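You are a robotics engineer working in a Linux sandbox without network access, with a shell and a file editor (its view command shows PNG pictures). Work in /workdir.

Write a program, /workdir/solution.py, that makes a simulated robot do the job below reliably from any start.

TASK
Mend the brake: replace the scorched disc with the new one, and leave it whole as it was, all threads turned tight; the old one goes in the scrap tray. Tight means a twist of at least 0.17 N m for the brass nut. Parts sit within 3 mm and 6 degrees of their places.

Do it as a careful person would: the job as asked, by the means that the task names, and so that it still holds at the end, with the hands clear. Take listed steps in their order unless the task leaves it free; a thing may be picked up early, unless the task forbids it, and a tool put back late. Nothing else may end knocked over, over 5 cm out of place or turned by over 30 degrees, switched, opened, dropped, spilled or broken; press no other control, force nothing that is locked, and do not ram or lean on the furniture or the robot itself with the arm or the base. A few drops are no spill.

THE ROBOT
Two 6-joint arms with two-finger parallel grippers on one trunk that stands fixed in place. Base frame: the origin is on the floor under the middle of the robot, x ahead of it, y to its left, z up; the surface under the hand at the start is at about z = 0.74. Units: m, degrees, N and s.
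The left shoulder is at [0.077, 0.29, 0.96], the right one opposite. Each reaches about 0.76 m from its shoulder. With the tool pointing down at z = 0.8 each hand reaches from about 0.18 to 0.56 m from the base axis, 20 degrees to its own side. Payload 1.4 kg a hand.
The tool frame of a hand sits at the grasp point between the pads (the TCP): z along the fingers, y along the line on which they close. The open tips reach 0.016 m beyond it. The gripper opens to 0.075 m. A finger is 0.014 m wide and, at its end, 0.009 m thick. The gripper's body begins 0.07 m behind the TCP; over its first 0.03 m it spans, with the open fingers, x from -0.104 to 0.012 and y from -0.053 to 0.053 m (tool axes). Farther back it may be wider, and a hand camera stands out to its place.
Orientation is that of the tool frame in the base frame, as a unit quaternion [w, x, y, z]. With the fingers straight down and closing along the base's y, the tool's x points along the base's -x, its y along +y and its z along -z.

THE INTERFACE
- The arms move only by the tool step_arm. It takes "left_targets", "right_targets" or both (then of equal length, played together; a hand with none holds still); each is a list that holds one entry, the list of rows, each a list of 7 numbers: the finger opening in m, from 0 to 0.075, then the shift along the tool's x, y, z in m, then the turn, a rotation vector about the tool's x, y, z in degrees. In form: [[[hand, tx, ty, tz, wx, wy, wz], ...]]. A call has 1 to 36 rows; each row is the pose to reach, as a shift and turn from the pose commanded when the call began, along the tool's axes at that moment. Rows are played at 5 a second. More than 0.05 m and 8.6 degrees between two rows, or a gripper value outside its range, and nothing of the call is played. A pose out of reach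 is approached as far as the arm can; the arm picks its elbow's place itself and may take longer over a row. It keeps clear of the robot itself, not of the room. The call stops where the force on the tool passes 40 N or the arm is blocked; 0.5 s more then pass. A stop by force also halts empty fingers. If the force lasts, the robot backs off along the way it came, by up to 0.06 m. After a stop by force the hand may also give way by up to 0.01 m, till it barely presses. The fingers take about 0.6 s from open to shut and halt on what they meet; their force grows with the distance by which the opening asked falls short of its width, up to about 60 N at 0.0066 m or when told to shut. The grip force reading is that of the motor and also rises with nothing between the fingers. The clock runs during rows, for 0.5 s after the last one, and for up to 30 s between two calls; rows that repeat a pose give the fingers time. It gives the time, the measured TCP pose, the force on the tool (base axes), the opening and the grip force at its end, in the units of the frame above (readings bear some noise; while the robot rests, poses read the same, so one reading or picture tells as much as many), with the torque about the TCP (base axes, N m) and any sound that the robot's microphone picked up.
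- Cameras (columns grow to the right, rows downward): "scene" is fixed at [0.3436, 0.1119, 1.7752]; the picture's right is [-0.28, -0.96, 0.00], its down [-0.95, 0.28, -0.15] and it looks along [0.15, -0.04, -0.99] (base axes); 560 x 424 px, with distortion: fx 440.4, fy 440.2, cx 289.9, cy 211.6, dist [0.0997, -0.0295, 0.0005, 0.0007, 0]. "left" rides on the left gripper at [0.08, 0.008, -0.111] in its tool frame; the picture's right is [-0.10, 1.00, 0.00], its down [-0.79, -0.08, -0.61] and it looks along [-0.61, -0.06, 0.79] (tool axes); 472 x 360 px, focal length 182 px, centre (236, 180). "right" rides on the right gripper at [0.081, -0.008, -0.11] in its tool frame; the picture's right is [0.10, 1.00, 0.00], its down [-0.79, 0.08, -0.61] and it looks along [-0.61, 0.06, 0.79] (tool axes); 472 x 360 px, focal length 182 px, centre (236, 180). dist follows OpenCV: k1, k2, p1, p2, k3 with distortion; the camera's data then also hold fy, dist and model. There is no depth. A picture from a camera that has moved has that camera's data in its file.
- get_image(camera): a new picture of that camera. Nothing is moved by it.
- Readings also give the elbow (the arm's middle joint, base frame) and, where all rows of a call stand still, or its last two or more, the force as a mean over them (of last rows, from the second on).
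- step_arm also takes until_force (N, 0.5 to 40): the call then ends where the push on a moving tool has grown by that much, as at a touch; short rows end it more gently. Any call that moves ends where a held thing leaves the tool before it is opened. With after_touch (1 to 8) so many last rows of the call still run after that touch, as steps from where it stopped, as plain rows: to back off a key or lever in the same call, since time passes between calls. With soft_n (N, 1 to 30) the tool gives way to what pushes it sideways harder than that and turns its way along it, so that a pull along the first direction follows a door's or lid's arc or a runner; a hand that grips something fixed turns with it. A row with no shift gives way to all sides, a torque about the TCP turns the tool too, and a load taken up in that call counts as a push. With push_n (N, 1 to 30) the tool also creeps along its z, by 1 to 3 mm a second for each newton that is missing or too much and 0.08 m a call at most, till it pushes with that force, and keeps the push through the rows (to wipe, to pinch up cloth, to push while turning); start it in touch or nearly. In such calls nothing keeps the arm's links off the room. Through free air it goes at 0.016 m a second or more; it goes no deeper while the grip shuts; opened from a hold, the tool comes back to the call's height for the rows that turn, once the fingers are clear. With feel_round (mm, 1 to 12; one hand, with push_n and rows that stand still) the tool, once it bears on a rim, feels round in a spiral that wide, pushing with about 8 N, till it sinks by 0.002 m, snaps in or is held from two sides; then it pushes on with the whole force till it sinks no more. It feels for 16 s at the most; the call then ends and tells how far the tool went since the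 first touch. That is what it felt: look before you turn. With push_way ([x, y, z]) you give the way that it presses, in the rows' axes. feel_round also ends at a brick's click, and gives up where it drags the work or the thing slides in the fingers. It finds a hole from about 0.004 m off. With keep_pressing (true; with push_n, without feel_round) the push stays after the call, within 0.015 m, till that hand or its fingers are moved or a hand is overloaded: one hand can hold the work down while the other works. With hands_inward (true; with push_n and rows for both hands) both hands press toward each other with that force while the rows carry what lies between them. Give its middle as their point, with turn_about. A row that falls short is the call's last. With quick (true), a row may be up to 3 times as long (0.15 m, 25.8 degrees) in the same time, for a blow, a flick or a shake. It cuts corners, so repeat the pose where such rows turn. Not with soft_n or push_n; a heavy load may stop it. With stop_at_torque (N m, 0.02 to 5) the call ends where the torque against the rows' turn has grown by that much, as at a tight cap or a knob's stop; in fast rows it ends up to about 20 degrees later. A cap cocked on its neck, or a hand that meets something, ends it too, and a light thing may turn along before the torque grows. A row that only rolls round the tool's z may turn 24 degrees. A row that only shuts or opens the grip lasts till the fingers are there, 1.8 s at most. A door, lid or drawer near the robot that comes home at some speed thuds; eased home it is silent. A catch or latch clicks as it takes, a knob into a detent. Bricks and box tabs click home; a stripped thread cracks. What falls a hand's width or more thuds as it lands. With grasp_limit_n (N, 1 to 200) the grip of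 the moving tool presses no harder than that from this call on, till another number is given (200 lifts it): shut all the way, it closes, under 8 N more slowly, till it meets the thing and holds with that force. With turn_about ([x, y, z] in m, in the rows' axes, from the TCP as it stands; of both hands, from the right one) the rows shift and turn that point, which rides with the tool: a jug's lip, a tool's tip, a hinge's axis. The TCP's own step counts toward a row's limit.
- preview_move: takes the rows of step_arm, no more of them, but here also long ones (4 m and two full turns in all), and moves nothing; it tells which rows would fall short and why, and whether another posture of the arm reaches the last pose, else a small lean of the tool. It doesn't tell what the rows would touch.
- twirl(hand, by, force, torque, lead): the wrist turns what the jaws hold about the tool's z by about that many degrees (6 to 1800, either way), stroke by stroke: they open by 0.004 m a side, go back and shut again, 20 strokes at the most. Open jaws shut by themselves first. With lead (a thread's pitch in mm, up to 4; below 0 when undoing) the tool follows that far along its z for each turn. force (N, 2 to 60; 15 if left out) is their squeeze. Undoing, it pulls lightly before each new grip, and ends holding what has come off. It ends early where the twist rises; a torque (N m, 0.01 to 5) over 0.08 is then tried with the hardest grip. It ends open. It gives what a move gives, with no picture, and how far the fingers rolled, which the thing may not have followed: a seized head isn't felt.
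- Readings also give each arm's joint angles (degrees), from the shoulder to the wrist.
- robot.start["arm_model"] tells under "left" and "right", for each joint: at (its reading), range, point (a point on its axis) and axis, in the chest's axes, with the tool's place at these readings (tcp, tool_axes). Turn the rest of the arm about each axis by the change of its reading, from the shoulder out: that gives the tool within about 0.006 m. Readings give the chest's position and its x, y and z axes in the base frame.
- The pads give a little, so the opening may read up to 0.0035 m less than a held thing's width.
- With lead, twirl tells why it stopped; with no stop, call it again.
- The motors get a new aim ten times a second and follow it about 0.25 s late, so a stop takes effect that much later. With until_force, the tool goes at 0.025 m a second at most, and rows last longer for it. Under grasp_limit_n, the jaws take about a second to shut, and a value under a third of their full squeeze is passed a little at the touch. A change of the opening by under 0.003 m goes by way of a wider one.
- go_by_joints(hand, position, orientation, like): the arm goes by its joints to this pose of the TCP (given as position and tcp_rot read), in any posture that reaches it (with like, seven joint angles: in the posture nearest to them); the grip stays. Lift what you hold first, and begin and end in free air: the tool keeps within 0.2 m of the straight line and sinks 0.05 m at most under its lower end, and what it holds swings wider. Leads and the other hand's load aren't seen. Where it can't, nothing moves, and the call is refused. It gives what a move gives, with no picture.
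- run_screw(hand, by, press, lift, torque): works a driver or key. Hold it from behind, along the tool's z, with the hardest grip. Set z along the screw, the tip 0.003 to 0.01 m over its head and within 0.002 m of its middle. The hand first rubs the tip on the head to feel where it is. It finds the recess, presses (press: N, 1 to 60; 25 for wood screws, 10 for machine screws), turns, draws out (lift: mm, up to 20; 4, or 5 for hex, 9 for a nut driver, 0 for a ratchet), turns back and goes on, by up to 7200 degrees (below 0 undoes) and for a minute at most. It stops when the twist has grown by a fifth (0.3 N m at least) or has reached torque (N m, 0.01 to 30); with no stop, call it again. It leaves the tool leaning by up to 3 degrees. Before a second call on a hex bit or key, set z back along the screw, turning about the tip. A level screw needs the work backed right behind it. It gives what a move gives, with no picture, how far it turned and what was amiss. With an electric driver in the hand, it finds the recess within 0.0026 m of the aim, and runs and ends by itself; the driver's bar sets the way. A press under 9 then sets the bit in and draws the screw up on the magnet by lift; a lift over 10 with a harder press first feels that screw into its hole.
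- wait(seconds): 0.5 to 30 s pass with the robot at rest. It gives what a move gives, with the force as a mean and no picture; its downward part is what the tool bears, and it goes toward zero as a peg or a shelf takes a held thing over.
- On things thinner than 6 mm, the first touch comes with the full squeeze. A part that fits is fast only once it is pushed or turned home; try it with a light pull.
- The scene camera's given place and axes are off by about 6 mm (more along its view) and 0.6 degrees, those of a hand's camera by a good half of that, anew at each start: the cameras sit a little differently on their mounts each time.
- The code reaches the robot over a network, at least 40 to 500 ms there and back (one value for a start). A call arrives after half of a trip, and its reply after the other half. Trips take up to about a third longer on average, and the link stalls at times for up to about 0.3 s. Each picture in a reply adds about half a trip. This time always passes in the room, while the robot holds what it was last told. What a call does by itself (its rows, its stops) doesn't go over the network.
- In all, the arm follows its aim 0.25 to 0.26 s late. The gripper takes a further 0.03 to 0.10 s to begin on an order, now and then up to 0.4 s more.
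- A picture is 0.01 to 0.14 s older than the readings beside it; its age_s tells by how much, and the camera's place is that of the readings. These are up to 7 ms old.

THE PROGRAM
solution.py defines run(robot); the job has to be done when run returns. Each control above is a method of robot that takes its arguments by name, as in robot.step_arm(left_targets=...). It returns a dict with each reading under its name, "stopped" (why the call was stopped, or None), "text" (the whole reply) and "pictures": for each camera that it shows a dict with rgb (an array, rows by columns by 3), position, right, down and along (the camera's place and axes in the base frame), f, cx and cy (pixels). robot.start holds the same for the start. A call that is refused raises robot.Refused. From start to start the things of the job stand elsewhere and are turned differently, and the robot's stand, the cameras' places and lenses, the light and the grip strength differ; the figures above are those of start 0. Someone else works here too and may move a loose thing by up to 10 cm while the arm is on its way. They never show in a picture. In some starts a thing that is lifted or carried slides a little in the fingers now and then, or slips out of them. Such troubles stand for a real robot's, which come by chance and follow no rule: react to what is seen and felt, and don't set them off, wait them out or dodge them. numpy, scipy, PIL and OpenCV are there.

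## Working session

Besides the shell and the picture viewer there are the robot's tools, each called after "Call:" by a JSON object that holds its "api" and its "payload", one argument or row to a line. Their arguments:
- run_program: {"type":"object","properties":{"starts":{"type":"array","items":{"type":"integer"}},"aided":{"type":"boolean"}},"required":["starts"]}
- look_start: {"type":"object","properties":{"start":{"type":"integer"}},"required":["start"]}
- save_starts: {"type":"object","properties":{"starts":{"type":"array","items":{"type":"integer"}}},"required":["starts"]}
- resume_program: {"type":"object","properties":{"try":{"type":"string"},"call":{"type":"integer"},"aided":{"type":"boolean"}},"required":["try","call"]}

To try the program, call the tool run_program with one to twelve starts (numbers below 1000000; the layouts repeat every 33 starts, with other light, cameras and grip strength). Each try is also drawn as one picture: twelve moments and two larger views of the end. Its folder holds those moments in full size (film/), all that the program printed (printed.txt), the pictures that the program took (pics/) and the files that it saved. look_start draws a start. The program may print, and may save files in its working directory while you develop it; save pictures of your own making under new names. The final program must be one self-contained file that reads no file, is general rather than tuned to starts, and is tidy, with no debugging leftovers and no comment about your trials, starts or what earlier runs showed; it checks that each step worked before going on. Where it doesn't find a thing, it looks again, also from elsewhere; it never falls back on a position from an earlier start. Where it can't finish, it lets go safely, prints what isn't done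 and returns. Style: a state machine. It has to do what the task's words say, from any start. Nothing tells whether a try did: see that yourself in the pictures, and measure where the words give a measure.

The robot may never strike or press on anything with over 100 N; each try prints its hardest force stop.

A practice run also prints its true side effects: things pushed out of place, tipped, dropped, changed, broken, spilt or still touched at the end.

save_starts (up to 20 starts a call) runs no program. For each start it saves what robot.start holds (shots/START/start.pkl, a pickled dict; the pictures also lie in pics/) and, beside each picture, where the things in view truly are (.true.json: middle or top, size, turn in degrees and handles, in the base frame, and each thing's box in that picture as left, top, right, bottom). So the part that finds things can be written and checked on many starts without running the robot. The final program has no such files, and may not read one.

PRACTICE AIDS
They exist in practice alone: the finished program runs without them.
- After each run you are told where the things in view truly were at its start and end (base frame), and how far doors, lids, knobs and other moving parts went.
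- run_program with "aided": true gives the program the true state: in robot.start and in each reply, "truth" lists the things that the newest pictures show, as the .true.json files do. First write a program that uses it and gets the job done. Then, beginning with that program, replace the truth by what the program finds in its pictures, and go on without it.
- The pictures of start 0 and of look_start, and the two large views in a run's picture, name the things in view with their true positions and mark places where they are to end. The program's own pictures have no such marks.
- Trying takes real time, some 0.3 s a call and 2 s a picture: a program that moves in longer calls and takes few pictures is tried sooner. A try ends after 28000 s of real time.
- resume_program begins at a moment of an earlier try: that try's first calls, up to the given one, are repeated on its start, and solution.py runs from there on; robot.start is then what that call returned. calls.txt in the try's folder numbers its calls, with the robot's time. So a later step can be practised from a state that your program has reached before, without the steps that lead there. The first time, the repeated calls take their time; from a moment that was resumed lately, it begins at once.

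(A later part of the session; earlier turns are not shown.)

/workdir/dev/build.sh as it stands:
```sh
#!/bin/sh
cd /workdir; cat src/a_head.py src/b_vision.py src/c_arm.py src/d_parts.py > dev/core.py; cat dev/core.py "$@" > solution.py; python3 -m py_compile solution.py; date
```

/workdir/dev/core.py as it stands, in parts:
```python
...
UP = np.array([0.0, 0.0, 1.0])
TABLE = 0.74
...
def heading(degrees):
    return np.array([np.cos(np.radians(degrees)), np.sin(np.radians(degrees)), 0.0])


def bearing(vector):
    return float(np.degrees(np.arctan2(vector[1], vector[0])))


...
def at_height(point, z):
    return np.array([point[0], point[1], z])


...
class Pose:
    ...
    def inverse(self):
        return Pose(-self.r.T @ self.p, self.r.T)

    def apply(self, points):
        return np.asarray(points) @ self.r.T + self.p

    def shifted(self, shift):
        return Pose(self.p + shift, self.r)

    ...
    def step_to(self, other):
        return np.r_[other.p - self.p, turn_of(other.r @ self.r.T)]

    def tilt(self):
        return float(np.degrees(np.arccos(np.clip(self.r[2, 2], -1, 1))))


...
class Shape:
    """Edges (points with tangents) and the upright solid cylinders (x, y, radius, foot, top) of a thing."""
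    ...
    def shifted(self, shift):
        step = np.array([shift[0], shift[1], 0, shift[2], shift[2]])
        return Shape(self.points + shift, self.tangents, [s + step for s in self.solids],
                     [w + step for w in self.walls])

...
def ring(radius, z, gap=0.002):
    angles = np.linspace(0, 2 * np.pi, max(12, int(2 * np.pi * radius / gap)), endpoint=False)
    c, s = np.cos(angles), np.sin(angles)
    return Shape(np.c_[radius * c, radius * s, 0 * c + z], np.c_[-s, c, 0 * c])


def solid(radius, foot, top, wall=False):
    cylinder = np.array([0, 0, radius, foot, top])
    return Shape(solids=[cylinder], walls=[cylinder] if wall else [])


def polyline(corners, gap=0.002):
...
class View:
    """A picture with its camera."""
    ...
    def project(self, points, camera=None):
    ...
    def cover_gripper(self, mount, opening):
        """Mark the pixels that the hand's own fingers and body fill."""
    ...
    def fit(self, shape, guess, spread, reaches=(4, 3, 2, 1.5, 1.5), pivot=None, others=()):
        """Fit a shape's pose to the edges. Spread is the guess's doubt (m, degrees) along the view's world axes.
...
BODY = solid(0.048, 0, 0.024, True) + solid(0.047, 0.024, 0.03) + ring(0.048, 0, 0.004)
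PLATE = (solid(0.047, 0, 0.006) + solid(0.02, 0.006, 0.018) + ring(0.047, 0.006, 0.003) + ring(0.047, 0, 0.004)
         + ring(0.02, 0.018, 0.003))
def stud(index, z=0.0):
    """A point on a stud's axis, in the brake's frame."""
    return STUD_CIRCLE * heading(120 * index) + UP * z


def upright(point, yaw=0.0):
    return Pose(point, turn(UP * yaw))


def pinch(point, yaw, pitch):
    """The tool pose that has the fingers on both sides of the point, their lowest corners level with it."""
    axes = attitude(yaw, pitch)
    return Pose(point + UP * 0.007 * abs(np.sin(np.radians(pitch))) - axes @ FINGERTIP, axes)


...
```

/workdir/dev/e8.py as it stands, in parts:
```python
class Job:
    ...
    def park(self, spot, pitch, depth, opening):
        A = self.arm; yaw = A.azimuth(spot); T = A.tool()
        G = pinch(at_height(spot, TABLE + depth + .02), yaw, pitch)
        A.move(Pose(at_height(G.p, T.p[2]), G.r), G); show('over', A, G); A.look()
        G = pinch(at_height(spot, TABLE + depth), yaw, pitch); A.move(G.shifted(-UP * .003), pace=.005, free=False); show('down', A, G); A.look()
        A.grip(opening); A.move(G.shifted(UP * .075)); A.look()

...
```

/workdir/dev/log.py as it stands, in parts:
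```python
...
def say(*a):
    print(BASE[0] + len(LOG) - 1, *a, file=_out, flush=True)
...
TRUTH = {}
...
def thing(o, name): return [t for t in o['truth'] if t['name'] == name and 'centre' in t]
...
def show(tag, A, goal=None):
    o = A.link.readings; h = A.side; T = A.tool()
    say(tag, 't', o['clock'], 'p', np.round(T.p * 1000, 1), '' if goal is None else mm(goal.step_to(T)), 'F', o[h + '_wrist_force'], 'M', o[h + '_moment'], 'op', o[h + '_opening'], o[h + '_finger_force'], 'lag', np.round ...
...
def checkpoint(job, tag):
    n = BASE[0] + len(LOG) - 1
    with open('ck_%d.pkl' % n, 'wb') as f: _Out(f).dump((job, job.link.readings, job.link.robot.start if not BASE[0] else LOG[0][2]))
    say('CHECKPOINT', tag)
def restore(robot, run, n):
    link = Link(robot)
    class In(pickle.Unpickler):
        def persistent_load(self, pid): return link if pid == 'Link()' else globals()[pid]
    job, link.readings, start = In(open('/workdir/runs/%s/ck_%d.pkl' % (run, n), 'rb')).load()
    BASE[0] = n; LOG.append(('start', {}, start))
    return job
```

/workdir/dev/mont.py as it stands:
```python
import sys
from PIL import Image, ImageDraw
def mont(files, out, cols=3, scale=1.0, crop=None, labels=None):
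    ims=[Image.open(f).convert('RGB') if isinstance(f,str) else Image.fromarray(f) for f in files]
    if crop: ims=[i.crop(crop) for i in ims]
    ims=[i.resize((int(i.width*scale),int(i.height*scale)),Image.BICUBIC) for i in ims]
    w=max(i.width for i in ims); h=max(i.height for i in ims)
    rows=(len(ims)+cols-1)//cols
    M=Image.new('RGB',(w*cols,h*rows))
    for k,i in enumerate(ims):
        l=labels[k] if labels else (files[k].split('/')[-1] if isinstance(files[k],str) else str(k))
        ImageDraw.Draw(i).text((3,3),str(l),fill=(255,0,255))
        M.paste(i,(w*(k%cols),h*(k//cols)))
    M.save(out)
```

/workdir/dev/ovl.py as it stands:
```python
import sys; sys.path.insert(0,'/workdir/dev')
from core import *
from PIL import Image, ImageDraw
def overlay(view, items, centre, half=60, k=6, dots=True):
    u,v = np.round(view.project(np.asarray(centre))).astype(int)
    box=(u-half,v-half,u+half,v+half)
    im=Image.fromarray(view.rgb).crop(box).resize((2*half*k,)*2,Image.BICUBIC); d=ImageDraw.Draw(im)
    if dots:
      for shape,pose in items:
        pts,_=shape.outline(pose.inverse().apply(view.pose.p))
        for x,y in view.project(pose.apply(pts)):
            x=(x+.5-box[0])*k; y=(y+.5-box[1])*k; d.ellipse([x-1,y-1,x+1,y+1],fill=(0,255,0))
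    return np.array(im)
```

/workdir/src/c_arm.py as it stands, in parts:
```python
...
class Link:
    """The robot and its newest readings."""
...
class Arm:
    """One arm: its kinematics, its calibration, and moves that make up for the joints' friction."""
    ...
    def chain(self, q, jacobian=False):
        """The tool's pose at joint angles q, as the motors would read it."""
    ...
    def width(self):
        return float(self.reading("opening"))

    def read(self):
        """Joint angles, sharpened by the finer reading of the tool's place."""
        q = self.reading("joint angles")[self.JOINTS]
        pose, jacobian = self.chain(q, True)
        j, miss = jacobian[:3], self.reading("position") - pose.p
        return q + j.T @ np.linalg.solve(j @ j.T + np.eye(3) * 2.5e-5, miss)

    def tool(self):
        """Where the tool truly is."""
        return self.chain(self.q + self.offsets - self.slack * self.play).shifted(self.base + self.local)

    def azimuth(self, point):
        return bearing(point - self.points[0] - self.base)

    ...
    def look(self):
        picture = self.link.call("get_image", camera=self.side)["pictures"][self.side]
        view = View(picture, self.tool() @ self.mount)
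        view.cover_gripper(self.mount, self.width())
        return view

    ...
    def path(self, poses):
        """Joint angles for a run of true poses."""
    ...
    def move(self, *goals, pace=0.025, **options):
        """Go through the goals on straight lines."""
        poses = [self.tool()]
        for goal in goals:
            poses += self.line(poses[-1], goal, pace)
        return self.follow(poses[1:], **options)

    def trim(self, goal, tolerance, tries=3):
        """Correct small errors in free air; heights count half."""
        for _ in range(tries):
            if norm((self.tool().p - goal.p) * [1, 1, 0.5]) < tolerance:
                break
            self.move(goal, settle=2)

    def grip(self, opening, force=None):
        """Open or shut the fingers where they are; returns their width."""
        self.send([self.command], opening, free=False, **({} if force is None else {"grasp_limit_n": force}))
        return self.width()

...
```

```bash
cd /workdir; cat > dev/e10.py <<'E'
STUDS = Shape()
for k in range(3): STUDS = STUDS + (solid(.003,.039,.053,True)+solid(.005,.03,.039,True)+ring(.005,.03,.0015)+ring(.003,.053,.0015)).shifted(stud(k))
DISC = solid(.028,0,.009)+ring(.028,.009)+ring(.028,0)
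COLLAR = solid(.013,0,.01,True)+ring(.013,.01)+ring(.013,0)
def see(J, shape, others=()):
    A = J.arm; v = A.look(); T = A.tool()
    p, q = v.fit(shape, J.brake, [.004,.004,.0015,.5,.5,3], (6,5,4,3,2,1.5,1.5), T.p, others)
    rel = p.inverse() @ T; B = upright(np.zeros(3), bearing(p.r[:, 0])); B = B.shifted(at_height(T.p - B.apply(rel.p), TABLE))
    dz = (B @ rel).p[2] - T.p[2]; A.local = A.local + UP * dz * .7; J.brake = B
    say('see q %.2f dz %.1f tilt %.1f' % (q, dz * 1000, p.tilt()), np.round(B.p * 1000, 1), '%.1f' % bearing(B.r[:, 0]))
    return v
def main(robot):
    J = restore(robot, '010_start14', 291); A = J.arm; J.brake = upright([.4075,.159,.74], 9.5)
    base = BODY + ring(.047,.03,.003) + STUDS
    S = base + DISC.shifted(UP*.03) + COLLAR.shifted(UP*.039)
    yaw, pitch = bearing(J.brake.r[:, 0]) - 60, 24
    A.move(pinch(J.brake.apply(UP*.075), yaw, pitch), opening=.042); see(J, S)
    A.move(pinch(J.brake.apply(UP*.056), yaw, pitch), pace=.01); see(J, S)
    G = pinch(J.brake.apply(UP*.0405), yaw, pitch); A.move(G, pace=.006); A.trim(G, .0012); show('collar', A, G); see(J, S)
    A.grip(0., 45); show('grip', A, G); A.look()
    for h in (4, 7, 10, 13, 16, 20, 24, 28, 34, 40):
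        A.move(G.shifted(UP*h/1000), pace=.002, free=False); show('pull %d' % h, A, G); o = A.look()
        if A.tool().p[2] > G.p[2] + .018: break
    A.move(G.shifted(UP*.045)); see(J, base + DISC.shifted(UP*.03)); checkpoint(J, 'holding collar')
    if thing(TRUTH['now'], 'brake body')[0]['centre'][2] > .769: return
    J.park(np.array([.33,.39,0]), pitch, .0015, .042)
    S = base + DISC.shifted(UP*.03)
    A.move(pinch(J.brake.apply(UP*.085), yaw, pitch), opening=.068); see(J, S)
    A.move(pinch(J.brake.apply(UP*.06), yaw, pitch), pace=.01); see(J, S); yaw = bearing(J.brake.r[:, 0]) - 60
    G = pinch(J.brake.apply(UP*.0315), yaw, pitch); A.move(G, pace=.006); A.trim(G, .0012); show('disc', A, G); see(J, S)
    A.grip(0., 35); show('grip', A, G); A.look()
    for h in (5, 10, 16, 26):
        A.move(G.shifted(UP*h/1000), pace=.003, free=False); show('pull %d' % h, A, G); o = A.look()
    A.move(G.shifted(UP*.05)); A.look(); checkpoint(J, 'holding disc')
    t = np.array([.401,-.108,0]); az = A.azimuth(t)
    A.move(pinch(at_height(t, .81), az, pitch)); A.look()
    G = pinch(at_height(t, .744), az, pitch); A.move(G, pace=.006, free=False); show('tray', A, G); A.look(); A.grip(.066); A.move(G.shifted(UP*.09)); A.look()
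    az = A.azimuth(J.brake.p)
    for y, p, z, r in ((0, 14, .82, .02), (-60, 20, .80, .01), (60, 20, .80, .01), (0, 25, .805, .035)):
        A.move(pinch(at_height(J.brake.p + r * heading(az), z), az + y, p), opening=.075); see(J, base)
    checkpoint(J, 'bare')
E
sh dev/build.sh dev/log.py dev/e8.py dev/e10.py; tail -3 runs/010_start14/calls.txt
```

```text
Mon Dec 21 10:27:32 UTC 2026
289 582.7 s get_image
290 585.4 s step_arm
291 585.5 s get_image
```

Call:
{"api": "resume_program", "payload": {
  "try": "010_start14",
  "call": 291,
  "aided": true
}}

```text
start 14: the program ran to its end; ended at 654 s after 63 calls; force stops 0; side effects: none; picture: runs/011_start14/film.png
truly, at the start (base frame, m): new disc middle [0.423, 0.061, 0.744], turned -16.0 degrees; end plate middle [0.405, 0.16, 0.788], turned -90.0 degrees; brass nut middle [0.444, 0.16, 0.798], turned -90.0 degrees; brass nut middle [0.386, 0.194, 0.798], turned -90.0 degrees; brass nut middle [0.386, 0.126, 0.798], turned -90.0 degrees; scrap tray top [0.401, -0.108, 0.744], turned -148.0 degrees; scrap tray middle [0.401, -0.108, 0.754], turned -148.0 degrees; brake body middle [0.405, 0.16, 0.767], turned -90.0 degrees; steel cycloid disc middle [0.334, -0.399, 0.744], turned -55.0 degrees; output flange middle [0.435, -0.38, 0.769], turned -80.0 degrees
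truly, at the end (base frame, m): new disc middle [0.423, 0.061, 0.744], turned -16.0 degrees; end plate middle [0.426, 0.315, 0.749], turned -83.0 degrees; retaining collar middle [0.332, 0.384, 0.745], turned -17.0 degrees; brass nut middle [0.427, 0.229, 0.751], turned -104.0 degrees; brass nut middle [0.321, 0.322, 0.753], turned -93.0 degrees; brass nut middle [0.319, 0.269, 0.753], turned -57.0 degrees; scorched disc middle [0.342, 0.003, 0.744], turned -47.0 degrees; scrap tray top [0.401, -0.108, 0.744], turned -148.0 degrees; brake body middle [0.406, 0.159, 0.767], turned -86.0 degrees; scrap tray middle [0.401, -0.108, 0.754], turned -148.0 degrees; brake leaflet middle [0.721, 0.246, 0.873], turned -78.0 degrees; steel cycloid disc middle [0.334, -0.399, 0.744], turned -55.0 degrees; output flange middle [0.435, -0.38, 0.769], turned -80.0 degrees
```

```bash
cd /workdir; cut -c1-210 runs/011_start14/dev.txt
```

```text
293    truth D 423 61 744 y-16 | P 426 315 749 y-83 | retaining collar 406 159 784 y-86 | N 427 229 751 y-104 t71 | N 321 322 753 y-93 | N 319 269 753 y-57 | O 406 159 774 y-86 | B 406 159 767 y-86 | T 401 -108
293 see q 0.56 dz -0.4 tilt 0.4 [405.8 158.4 740. ] 4.3
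295    truth 
295 see q 0.57 dz 0.4 tilt 0.6 [405.1 158.  740. ] 4.0
296 collar t 587.8 p [400.9 162.6 798.6] [-0.1 -0.4  0.6 -0.1 -0.2 -0.2] F [1.1, 0.1, 1.8] M [0.06, 0.01, 0.04] op 0.0423 0.1 lag [ 0.2  1.2  0.8 -0.7 -0.5 -0.4]
297    truth 
297 see q 0.54 dz 0.0 tilt 0.5 [404.9 158.  740. ] 4.3
298 grip t 589.5 p [401.2 162.8 798.3] [ 0.3 -0.2  0.3  0.1 -0.2 -0.3] F [-2.6, 2.2, 5.2] M [-0.01, 0.04, 0.04] op 0.0244 49.9 lag [ 0.2  1.1  0.8 -0.7 -0.6 -0.3]
299    truth 
300    >> step_arm heard: pop
300 pull 4 t 591.2 p [401.8 162.7 802.9] [ 0.8 -0.3  4.9 -0.1 -0.3  0.2] F [-0.9, -0.5, -1.9] M [0.07, -0.11, -0.02] op 0.0244 49.5 lag [-0.3 -0.9 -0.9  1.  -0.6  0.4]
301    truth retaining collar 406 158 788 y-85
302 pull 7 t 592.9 p [402.1 162.9 805.6] [ 1.1 -0.1  7.7  0.  -0.1  0.1] F [-0.1, -0.1, -2.9] M [0.06, -0.1, 0.02] op 0.0244 49.8 lag [-0.3 -1.2 -0.6  0.6 -0.6 -0.6]
303    truth retaining collar 406 158 791 y-85
304 pull 10 t 594.6 p [401.7 163.4 808.2] [ 0.7  0.4 10.2 -0.  -0.1  0.2] F [0.3, -0.5, -2.1] M [0.04, -0.04, 0.04] op 0.0244 49.5 lag [-0.2 -1.1 -0.6  0.7 -0.6 -0.6]
305    truth retaining collar 406 159 793 y-85
306 pull 13 t 596.3 p [402.  161.8 811.8] [ 1.  -1.2 13.9  0.   0.1 -0.2] F [-0.7, 0.5, -2.5] M [-0.01, -0.06, 0.05] op 0.0244 49.4 lag [ 0.2 -1.3 -0.3  0.2 -0.5 -0.5]
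307    truth retaining collar 406 158 797 y-86
308 pull 16 t 598.0 p [401.4 162.3 814.8] [ 0.4 -0.8 16.9 -0.  -0.2 -0. ] F [3.3, -1.2, -0.7] M [0.02, -0.04, -0.03] op 0.0244 49.7 lag [-0.4 -1.   0.9  0.8 -0.6  0.5]
309    truth retaining collar 406 158 800 y-86
310 pull 20 t 599.7 p [402.1 162.5 817.4] [ 1.1 -0.6 19.5 -0.1 -0.2 -0.1] F [-1.1, -0.4, -1.4] M [0.01, -0.03, 0.04] op 0.0244 50.1 lag [-0.3 -1.3 -0.8  1.  -0.5 -0.5]
311    truth retaining collar 406 158 802 y-86
313    truth retaining collar 408 158 830 y-85
313 see q 0.59 dz -0.0 tilt 0.3 [406.3 159.  740. ] 4.5
313 CHECKPOINT holding collar
314 over t 605.7 p [321.2 386.4 777.2] [-2.6 -1.6 -1.8 -0.4  0.6  0.1] F [0.0, -0.2, 1.7] M [-0.06, 0.08, -0.08] op 0.0244 49.5 lag [-0.3  1.   0.8 -1.   0.6  0.4]
315    truth retaining collar 329 383 763 y-17 t2
316 down t 608.0 p [323.7 388.  759.3] [-0.1  0.1  0.3 -0.  -0.1  0.1] F [-1.2, -0.8, 8.6] M [0.0, 0.06, 0.0] op 0.0244 50.1 lag [-0.3  2.   0.9 -1.6  0.6 -0.6]
317    truth retaining collar 332 384 745 y-17 t2
320    truth retaining collar 332 384 745 y-17
322    truth 
322 see q 0.59 dz 0.4 tilt 0.5 [405.5 158.4 740. ] 4.4
324    truth 
324 see q 0.57 dz 0.1 tilt 0.6 [405.2 158.2 740. ] 4.5
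326 disc t 620.8 p [401.1 163.2 788.7] [-0.5 -0.4 -0.2  0.3  0.   0.2] F [-4.0, -0.4, 0.3] M [0.02, -0.05, 0.06] op 0.0683 0.1 lag [-0.5  1.1 -0.8  0.7 -1.  -0.9]
327    truth 
327 see q 0.50 dz 0.1 tilt 0.8 [405.3 158.4 740. ] 4.3
328 grip t 622.9 p [401.6 163.4 788.8] [ 0.1 -0.2 -0.2  0.1  0.   0. ] F [-3.7, -0.5, 0.0] M [0.02, -0.02, 0.03] op 0.0545 29.9 lag [-0.3  1.  -0.8  0.7 -0.6 -0.6]
329    truth O 406 159 775 y-86
330 pull 5 t 624.6 p [401.9 163.8 792.7] [ 0.3  0.1  3.7 -0.   0.  -0. ] F [0.0, -0.7, -4.2] M [0.0, -0.04, 0.06] op 0.0545 29.7 lag [-0.2 -1.4 -0.8  0.9 -0.5 -0.5]
331    truth O 406 159 778 y-86
332 pull 10 t 626.5 p [401.9 163.7 797.6] [0.3 0.1 8.6 0.1 0.1 0.1] F [0.0, 0.1, -4.4] M [-0.02, -0.04, -0.02] op 0.0545 30.1 lag [ 0.3 -1.4 -0.8  0.8  0.5  0.5]
333    truth O 406 159 782 y-86
334 pull 16 t 628.4 p [399.7 163.7 802.9] [-1.8  0.1 13.9  0.1  0.4  0.1] F [0.3, 0.0, -2.9] M [0.06, -0.07, 0.0] op 0.0545 30.3 lag [ 0.2 -1.4 -1.   0.7 -0.5  0.4]
335    truth O 404 159 787 y-86
336 pull 26 t 630.7 p [400.7 164.2 813.9] [-0.8  0.6 24.9  0.1  0.3 -0. ] F [-0.6, -1.2, -3.2] M [0.04, -0.05, 0.06] op 0.0545 29.0 lag [-0.2 -1.3 -0.9  0.6 -0.5 -0.4]
337    truth O 404 159 799 y-86
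339    truth O 404 159 823 y-86
339 CHECKPOINT holding disc
340    >> step_arm left hand out of reach, approached as far as the arm can: row 6 (row 6: the arm would meet the other arm; short by 0.02 m and 0.0 degrees)
341    truth O 399 38 817 y-82 t2
342    >> step_arm left hand out of reach, approached as far as the arm can: row 1 (row 1: the arm would meet the other arm; short by 0.004 m and 1.0 degrees)
342 tray t 635.3 p [394.2  40.6 832.8] [ -2.7 143.6  71.4   0.7   1.5  -0.2] F [-3.2, 2.9, -0.1] M [0.01, 0.09, -0.06] op 0.0545 29.7 lag [ 13.6  27.8 -30.1   1.1   6.3  12.7]
343    truth O 399 38 816 y-81 t2
345    >> step_arm left hand out of reach, approached as far as the arm can: row 9 (row 9: the arm would meet the other arm; short by 0.035 m and 4.0 degrees)
346    truth O 342 3 744 y-47 t180
348    truth 
348 see q 0.56 dz -0.1 tilt 0.4 [405.1 159.5 740. ] 4.4
350    truth 
350 see q 0.51 dz -0.1 tilt 0.4 [405.  158.7 740. ] 4.2
352    truth retaining collar 332 384 745 y-17
352 see q 0.47 dz -0.8 tilt 0.8 [405.  158.1 740. ] 4.1
354    truth O 342 3 744 y-47 t180
354 see q 0.53 dz -1.0 tilt 0.4 [405.9 158.2 740. ] 4.5
354 CHECKPOINT bare
```

```bash
cd /workdir; cat > /tmp/t.py <<'E'
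import sys,pickle; sys.path.insert(0,'dev')
from mont import mont
L=pickle.load(open('runs/011_start14/log.pkl','rb'))
g=lambda i:L[i-291][2]['pictures']['left']['rgb']
print([ (i+291,l[2].get('stopped')) for i,l in enumerate(L) if l[2].get('stopped')])
mont([g(i) for i in (299,313,315,329,339,341,348,350,352,354)][:10],'/tmp/m.png',cols=4,scale=2.2,crop=(126,30,346,230))
E
python3 /tmp/t.py
```

```text
[]
```

View /tmp/m.png

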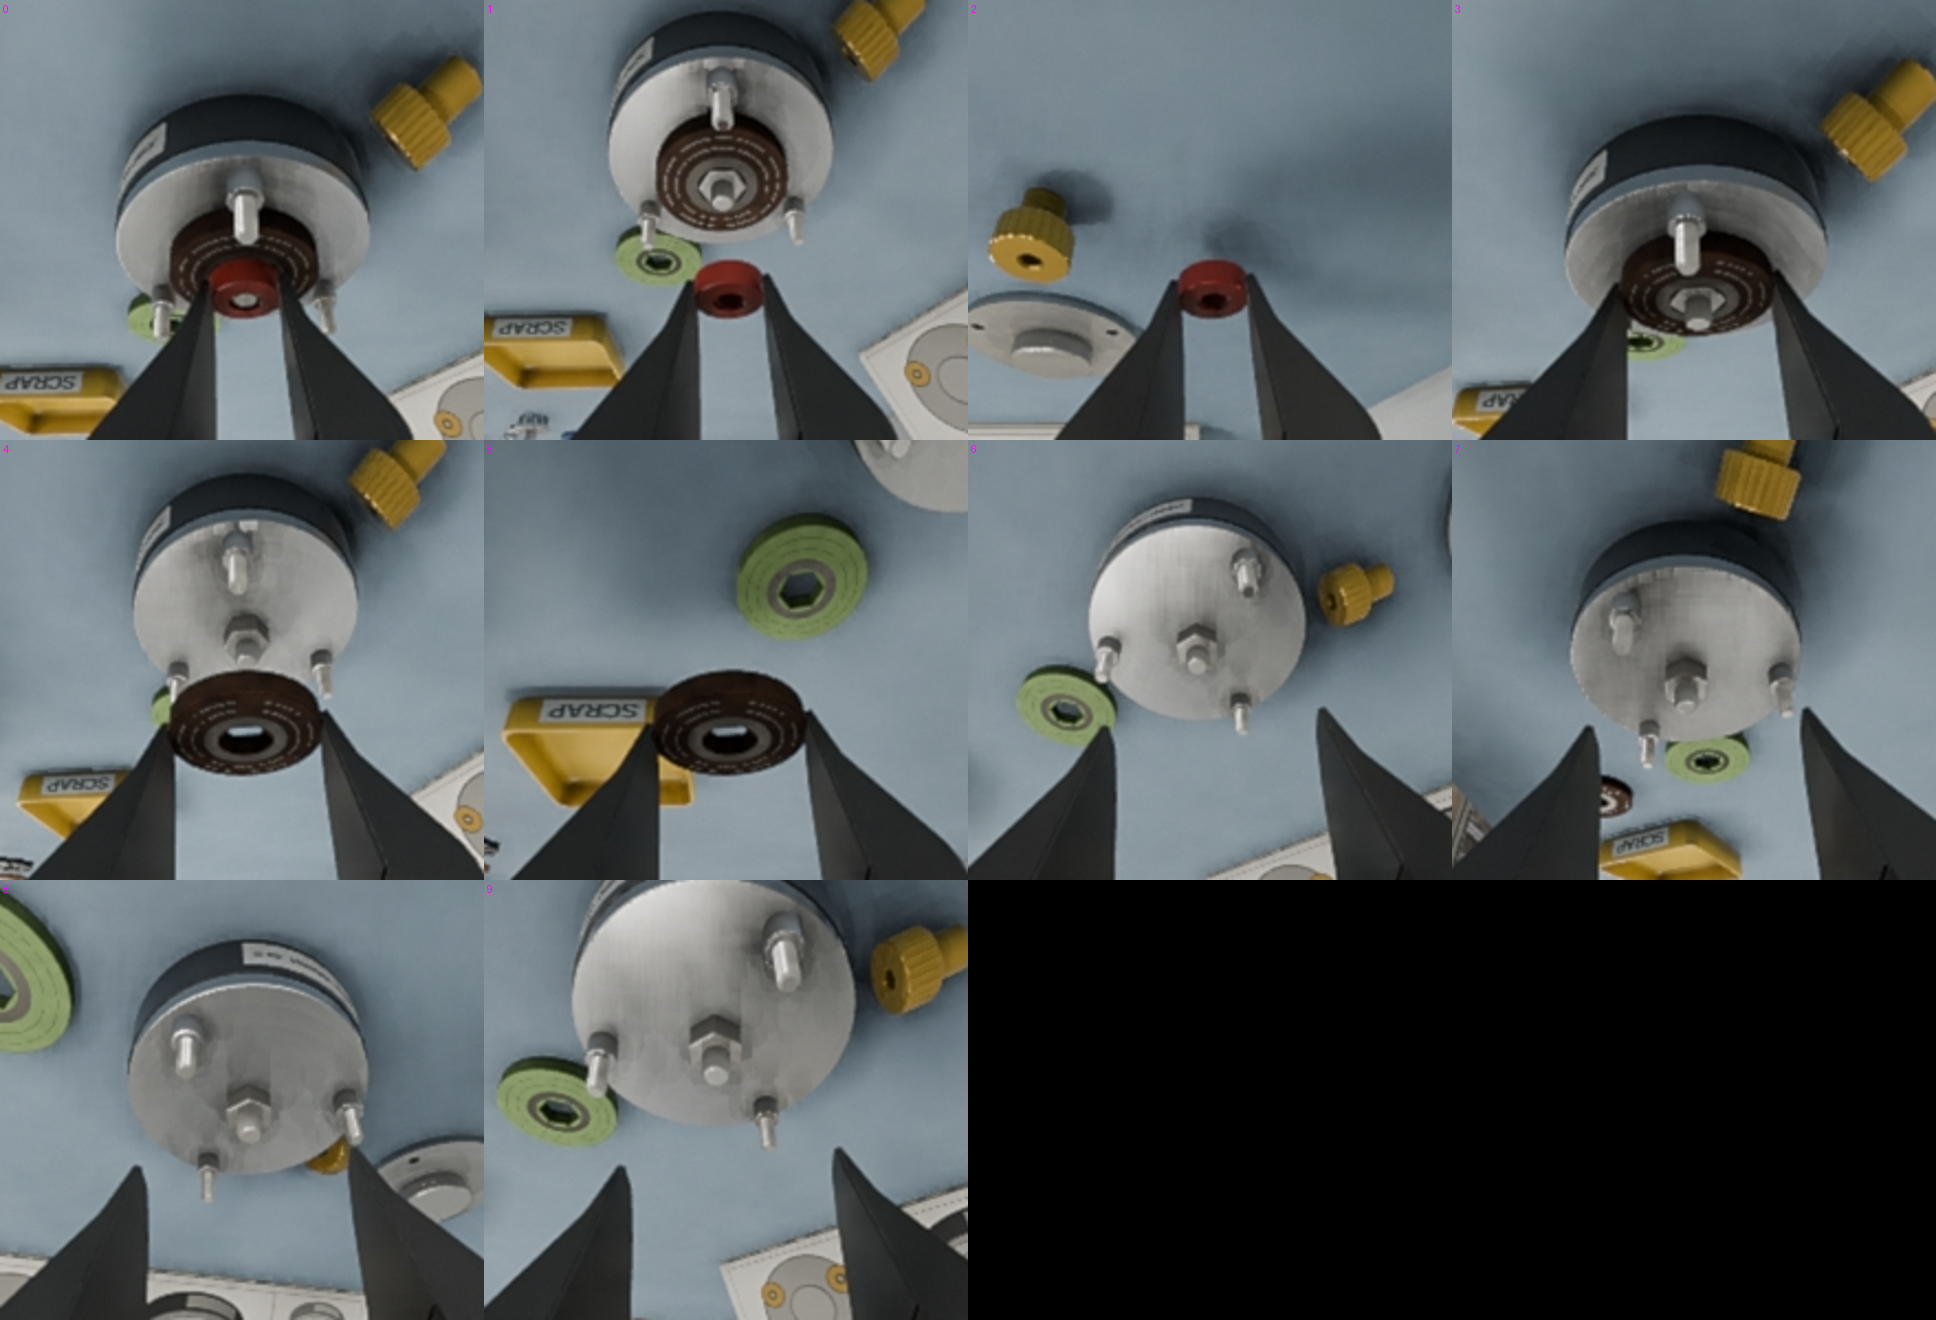

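```bash
cd /workdir; cat > /tmp/t.py <<'E'
import sys,pickle; sys.path.insert(0,'dev')
from ovl import *
from mont import mont
np.set_printoptions(precision=4,suppress=True,linewidth=200)
L=pickle.load(open('runs/011_start14/log.pkl','rb'))
class R: start=L[0][2]
A=Arm(Link(R),'left')
def view(i):
    o=L[i-291][2]; j=i-291
    while L[j][0]!='step_arm': j-=1
    A.link.readings=L[j][2]; A.q=A.read()
    v=View(o['pictures']['left'],A.chain(A.q+np.array([.2,.1,.1,-.2,1.2,-.5]))@A.mount); v.cover_gripper(A.mount,A.width()); return v
def hexagon(af,z): return polyline(np.array([af/np.sqrt(3)*heading(30+60*k)+UP*z for k in range(7)]),.0015)
S=BODY+ring(.047,.03,.003)
for k in range(3): S=S+(solid(.003,.039,.053,True)+solid(.005,.03,.039,True)+ring(.005,.03,.0015)+ring(.003,.053,.0015)).shifted(stud(k))
out=[]
def rr(h,r,z):
    pts=[ (h-r)*np.sqrt(2)*heading(45+90*k)+r*heading(90*k+a)+UP*z for k in range(4) for a in (0,22.5,45,67.5,90)]
    return polyline(np.array(pts+pts[:1]),.004)
for i in (348,352,354):
    v=view(i); B=upright([.406,.159,.74],4)
    p,q=v.fit(S,B,[.005]*3+[1]*3,(7,6,5,4,3,3,2,2,1.5,1.5),A.tool().p)
    v.pose=B@p.inverse()@v.pose
    print(i,q,B.step_to(p))
    print(' hub',[(af,round(v.fit(hexagon(af/1000,.039)+hexagon(af/1000,.03)+solid(af/2000,.03,.039)+solid(.004,.039,.049),B,[.0004]*3+[.01,.01,2],(1.5,1.5))[1],2)) for af in (15,16,17,18,19,20)])
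    H=hexagon(.017,.039)+hexagon(.017,.03)+solid(.0085,.03,.039)+solid(.004,.039,.049,True)+ring(.004,.049,.0015)
    out.append(overlay(v,[(H,B)],B.apply(UP*.04),25,10))
    D=solid(.028,0,.009)+ring(.028,.009)+ring(.028,0); d,q=v.fit(D,upright([.423,.061,.74],-16+90),[.003,.003,.001,.3,.3,.01])
    r=[(af,v.fit(hexagon(af/1000,.009),d,[.0002]*3+[.01,.01,5],(2,1.5,1.5))) for af in (16,17,18,19,20,21)]
    print(' disc',q,d.p,[(af,round(x[1],2),round(bearing(x[0].r[:,0]),1)) for af,x in r])
    if i!=352: out.append(overlay(v,[(D+hexagon(.018,.009)+ring(.015,.009),d)],d.p,25,10))
    T=rr(.055,.012,.028)+rr(.052,.009,.028)+rr(.055,.012,0)
    if i==348: out.append(overlay(v,[(T,upright([.401,-.108,.74],-148))],[.401,-.108,.75],62,4))
v=view(315); P=PLATE
for k in range(3): P=P+ring(.0036,.006,.0015).shifted(stud(k))
L=pickle.load(open('runs/010_start14/log.pkl','rb')); L=L[291-291:]
L=[None]*0+L
class X(list):
    def __getitem__(s,i): return list.__getitem__(s,i+291)
L=X(L)
for i in (274,279):
    v=view(i); g=upright([.424,.322,.758] if i==274 else [.427,.316,.74],13); p,q=v.fit(P,g,[.004]*3+[1,1,3],(6,5,4,3,2,1.5)); print(q,g.step_to(p))
    print([(r,round(v.fit(sum((ring(r/1000,.006,.001).shifted(stud(k)) for k in range(3)),Shape()),p,[.0002]*3+[.01,.01,.5],(1.5,1.5))[1],2)) for r in (2.8,3.2,3.6,4,4.4)])
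    out.append(overlay(v,[(P,p)],p.p,62,4))
mont(out,'/tmp/m.png',cols=4)
E
python3 /tmp/t.py
```

```text
348 0.5642863951081747 [ 0.0017  0.0023 -0.0023  0.4376 -0.5581  0.576 ]
 hub [(15, 0.36), (16, 0.57), (17, 0.61), (18, 0.5), (19, 0.34), (20, 0.04)]
 disc 0.786647466592588 [0.422  0.0615 0.7391] [(16, 0.81, 73.6), (17, 0.53, 74.1), (18, 0.23, 74.2), (19, 0.16, 74.3), (20, 0.35, 74.1), (21, 0.51, 74.5)]
352 0.480283690613828 [ 0.0006 -0.0001 -0.0015  1.0309 -0.1995 -0.0277]
 hub [(15, 0.27), (16, 0.42), (17, 0.55), (18, 0.47), (19, 0.33), (20, 0.13)]
 disc 0.820538740966718 [0.4231 0.0609 0.7405] [(16, 0.46, 74.3), (17, 0.91, 73.8), (18, 0.36, 74.1), (19, 0.13, 75.0), (20, 0.39, 73.3), (21, 0.59, 74.0)]
354 0.5280407586269931 [ 0.0021  0.001  -0.0007  0.4119 -0.2682  0.6263]
 hub [(15, 0.35), (16, 0.43), (17, 0.59), (18, 0.52), (19, 0.37), (20, 0.06)]
 disc 0.8034957086394061 [0.4227 0.0609 0.7392] [(16, 0.86, 73.6), (17, 0.62, 73.8), (18, 0.3, 74.0), (19, 0.26, 74.0), (20, 0.39, 72.6), (21, 0.57, 74.0)]
0.5564170600969323 [-0.0002  0.0032 -0.0013  0.9983  1.2456 -0.5764]
[(2.8, 0.83), (3.2, 0.67), (3.6, 0.39), (4, 0.27), (4.4, 0.16)]
0.5614225600965853 [-0.0004  0.0056 -0.0008  0.7587  0.3413  0.6478]
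[(2.8, 0.8), (3.2, 0.5), (3.6, 0.33), (4, 0.22), (4.4, 0.11)]
```

View /tmp/m.png

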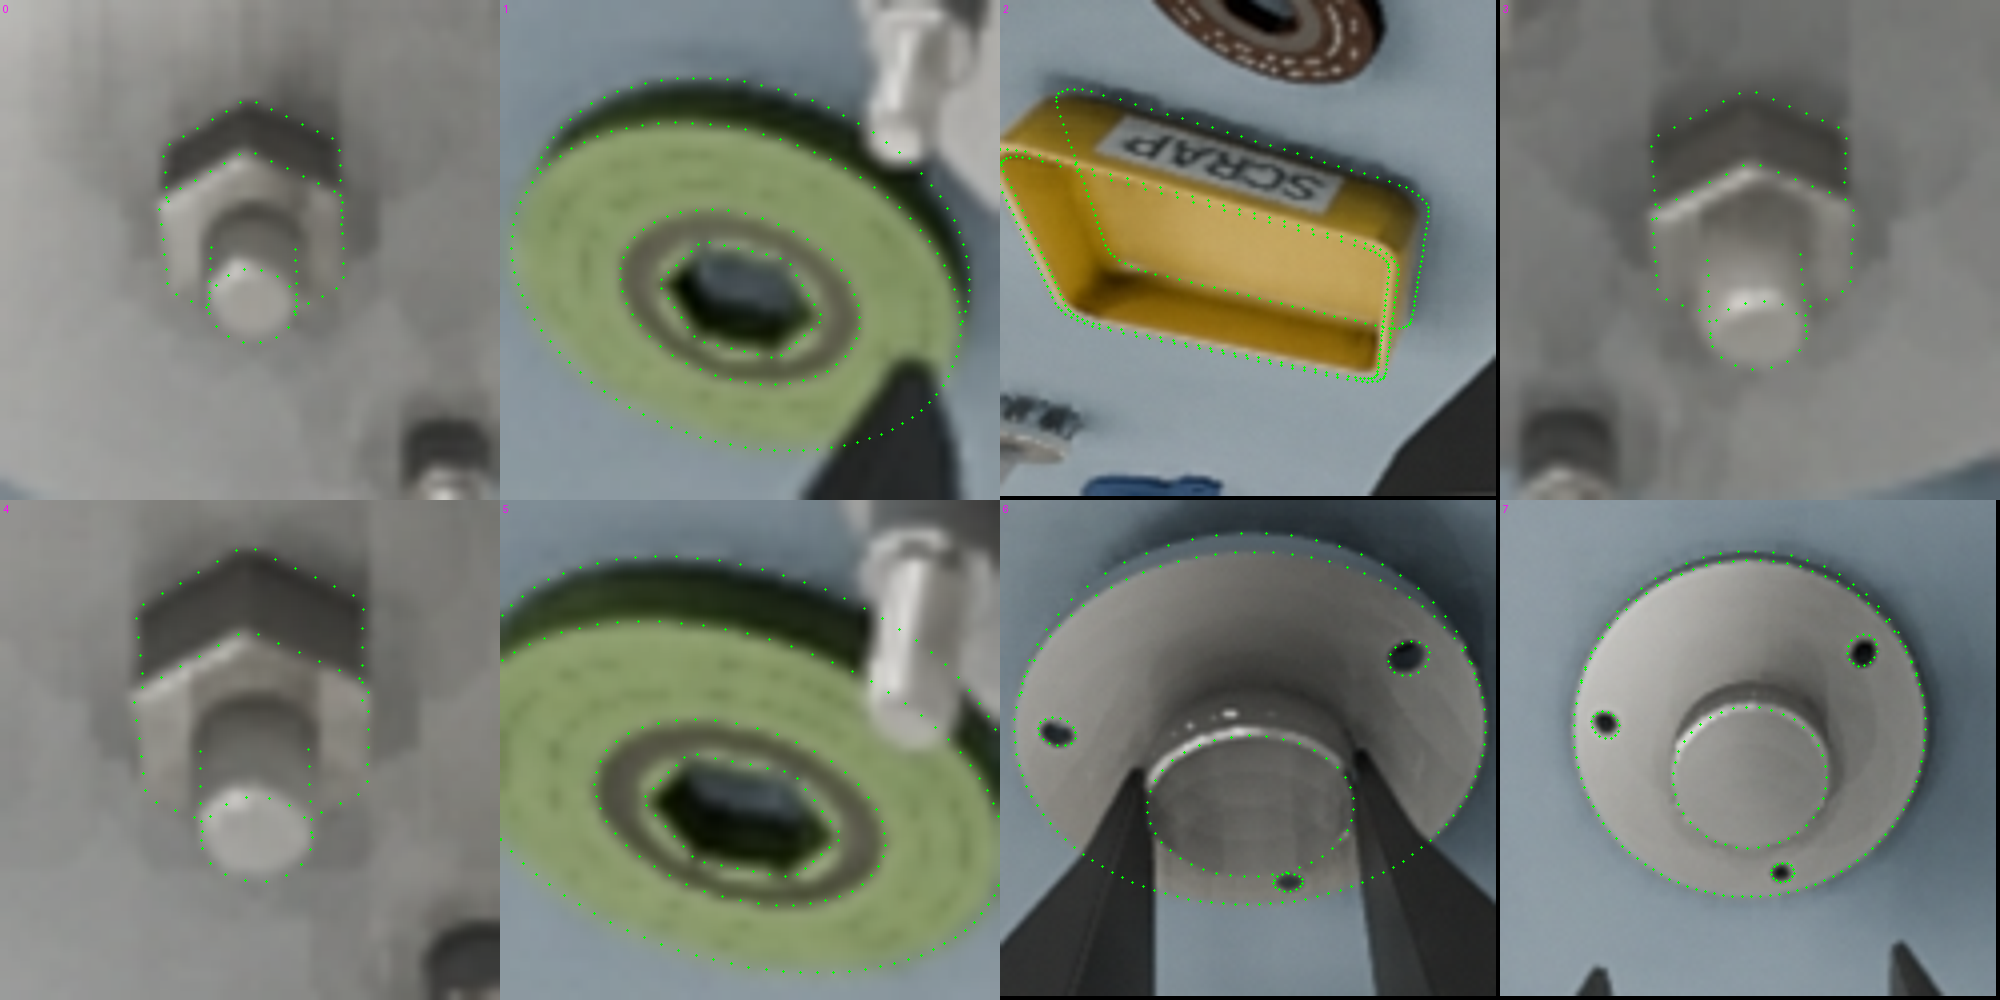

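```bash
cd /workdir; cat > /tmp/t.py <<'E'
import sys,pickle,json,glob; sys.path.insert(0,'dev')
from core import *
from mont import mont
np.set_printoptions(precision=2,suppress=True,linewidth=220)
ims=[]
for s in range(33):
    st=pickle.load(open(f'shots/{s}/start.pkl','rb')); T={}
    for f in glob.glob(f'shots/{s}/pics/*.true.json'):
        for t in json.load(open(f))['things']:
            if 'centre' in t: T.setdefault(t['name'],np.array(t['centre']))
    line=''
    for c in ('scene','left','right'):
        v=View(st['pictures'][c]); 
        p=v.project(at_height(T['brake body']+[.1,.0,0],.74) if c!='right' else at_height(T['scrap tray']+[0,-.1,0],.74)).round().astype(int)
        if not(3<p[0]<v.rgb.shape[1]-3 and 3<p[1]<v.rgb.shape[0]-3): continue
        line+=' %s %s'%(c,np.median(v.lab[p[1]-3:p[1]+4,p[0]-3:p[0]+4].reshape(-1,3),0).round())
    print(s,line)
    ims.append(st['pictures']['scene']['rgb'])
mont(ims[:16],'/tmp/m.png',cols=4,scale=.88); mont(ims[16:32],'/tmp/m2.png',cols=4,scale=.88)
E
python3 /tmp/t.py
```

```text
0  scene [71. -2. -5.] left [62. -2. -3.] right [36.  1. -1.]
1  scene [58. -4. -5.] left [66. -3. -6.] right [66. -2. -4.]
2  scene [61. -2. -9.] left [65. -1. -3.] right [70. -3. -6.]
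3  scene [62. -2. -8.] left [68. -2. -4.] right [33.  0.  1.]
4  scene [ 53.  -3. -10.] left [63.  0. -1.] right [26.  0. -1.]
5  scene [59. -1. -5.] left [ 61.  -4. -11.] right [72. -1. -3.]
6  scene [60. -3. -6.] left [62.  1.  7.] right [74. -3. -4.]
7  scene [57. -2. -7.] left [62. -1. -5.] right [41.  1. -0.]
8  scene [58. -5. -8.] left [73. -3. -4.] right [52. -2. -3.]
9  scene [78. -2. -9.] left [68.  1.  2.] right [79. -2. -4.]
10  scene [49. -2. -9.] left [58. -3.  5.] right [63. -2. -6.]
11  scene [61. -3. -6.] left [63. -0. -3.] right [68. -3. -5.]
12  scene [54. -4. -8.] left [58. -3. -9.] right [23.  0. -1.]
13  scene [ 74.  -4. -11.] left [40.  4. 25.] right [71. -2. -4.]
14  scene [56. -5. -9.] left [61. -3. -5.] right [68. -3. -4.]
15  scene [54. -2. -8.] left [24.  0. -3.] right [64. -0. -8.]
16  scene [59. -2. -5.] left [54. -1. -2.] right [34.  0.  1.]
17  scene [56. -3. -8.] left [61. -3. -5.] right [25. -1.  1.]
18  scene [63. -2. -7.] left [63. -1.  9.] right [25.  1. -1.]
19  scene [ 56.  -2. -10.] left [32.  1. -2.] right [29. -1. -4.]
20  scene [57. -3. -4.] left [68. -3. -7.] right [79. -3. -4.]
21  scene [57. -3. -7.] left [61.  2. 21.] right [68. -2. -5.]
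22  scene [63. -3. -2.] left [66. -2. -6.] right [79. -1. -0.]
23  scene [52. -1. -3.] left [62. -1.  9.] right [38.  2.  4.]
24  scene [63. -5. -8.] left [56. -1.  4.] right [60. -1.  9.]
25  scene [ 52.  -3. -10.] left [52. -2. -9.] right [28.  0. -1.]
26  scene [55. -3. -9.] left [61. -2. -6.] right [68. -4. -6.]
27  scene [67. -3. -6.] left [69. -2. -5.] right [91.  1. -2.]
28  scene [67. -3. -5.] left [51.  0.  4.] right [26. -2. -1.]
29  scene [52. -2. -6.] left [63.  1.  4.] right [78. -1. -3.]
30  scene [67. -2. -8.] left [62.  0.  8.] right [34.  1.  2.]
31  scene [63. -2. -5.] left [49.  2. 21.] right [67. -2. -1.]
32  scene [49. -3. -8.] left [49. -0.  3.] right [59. -2. -7.]
```

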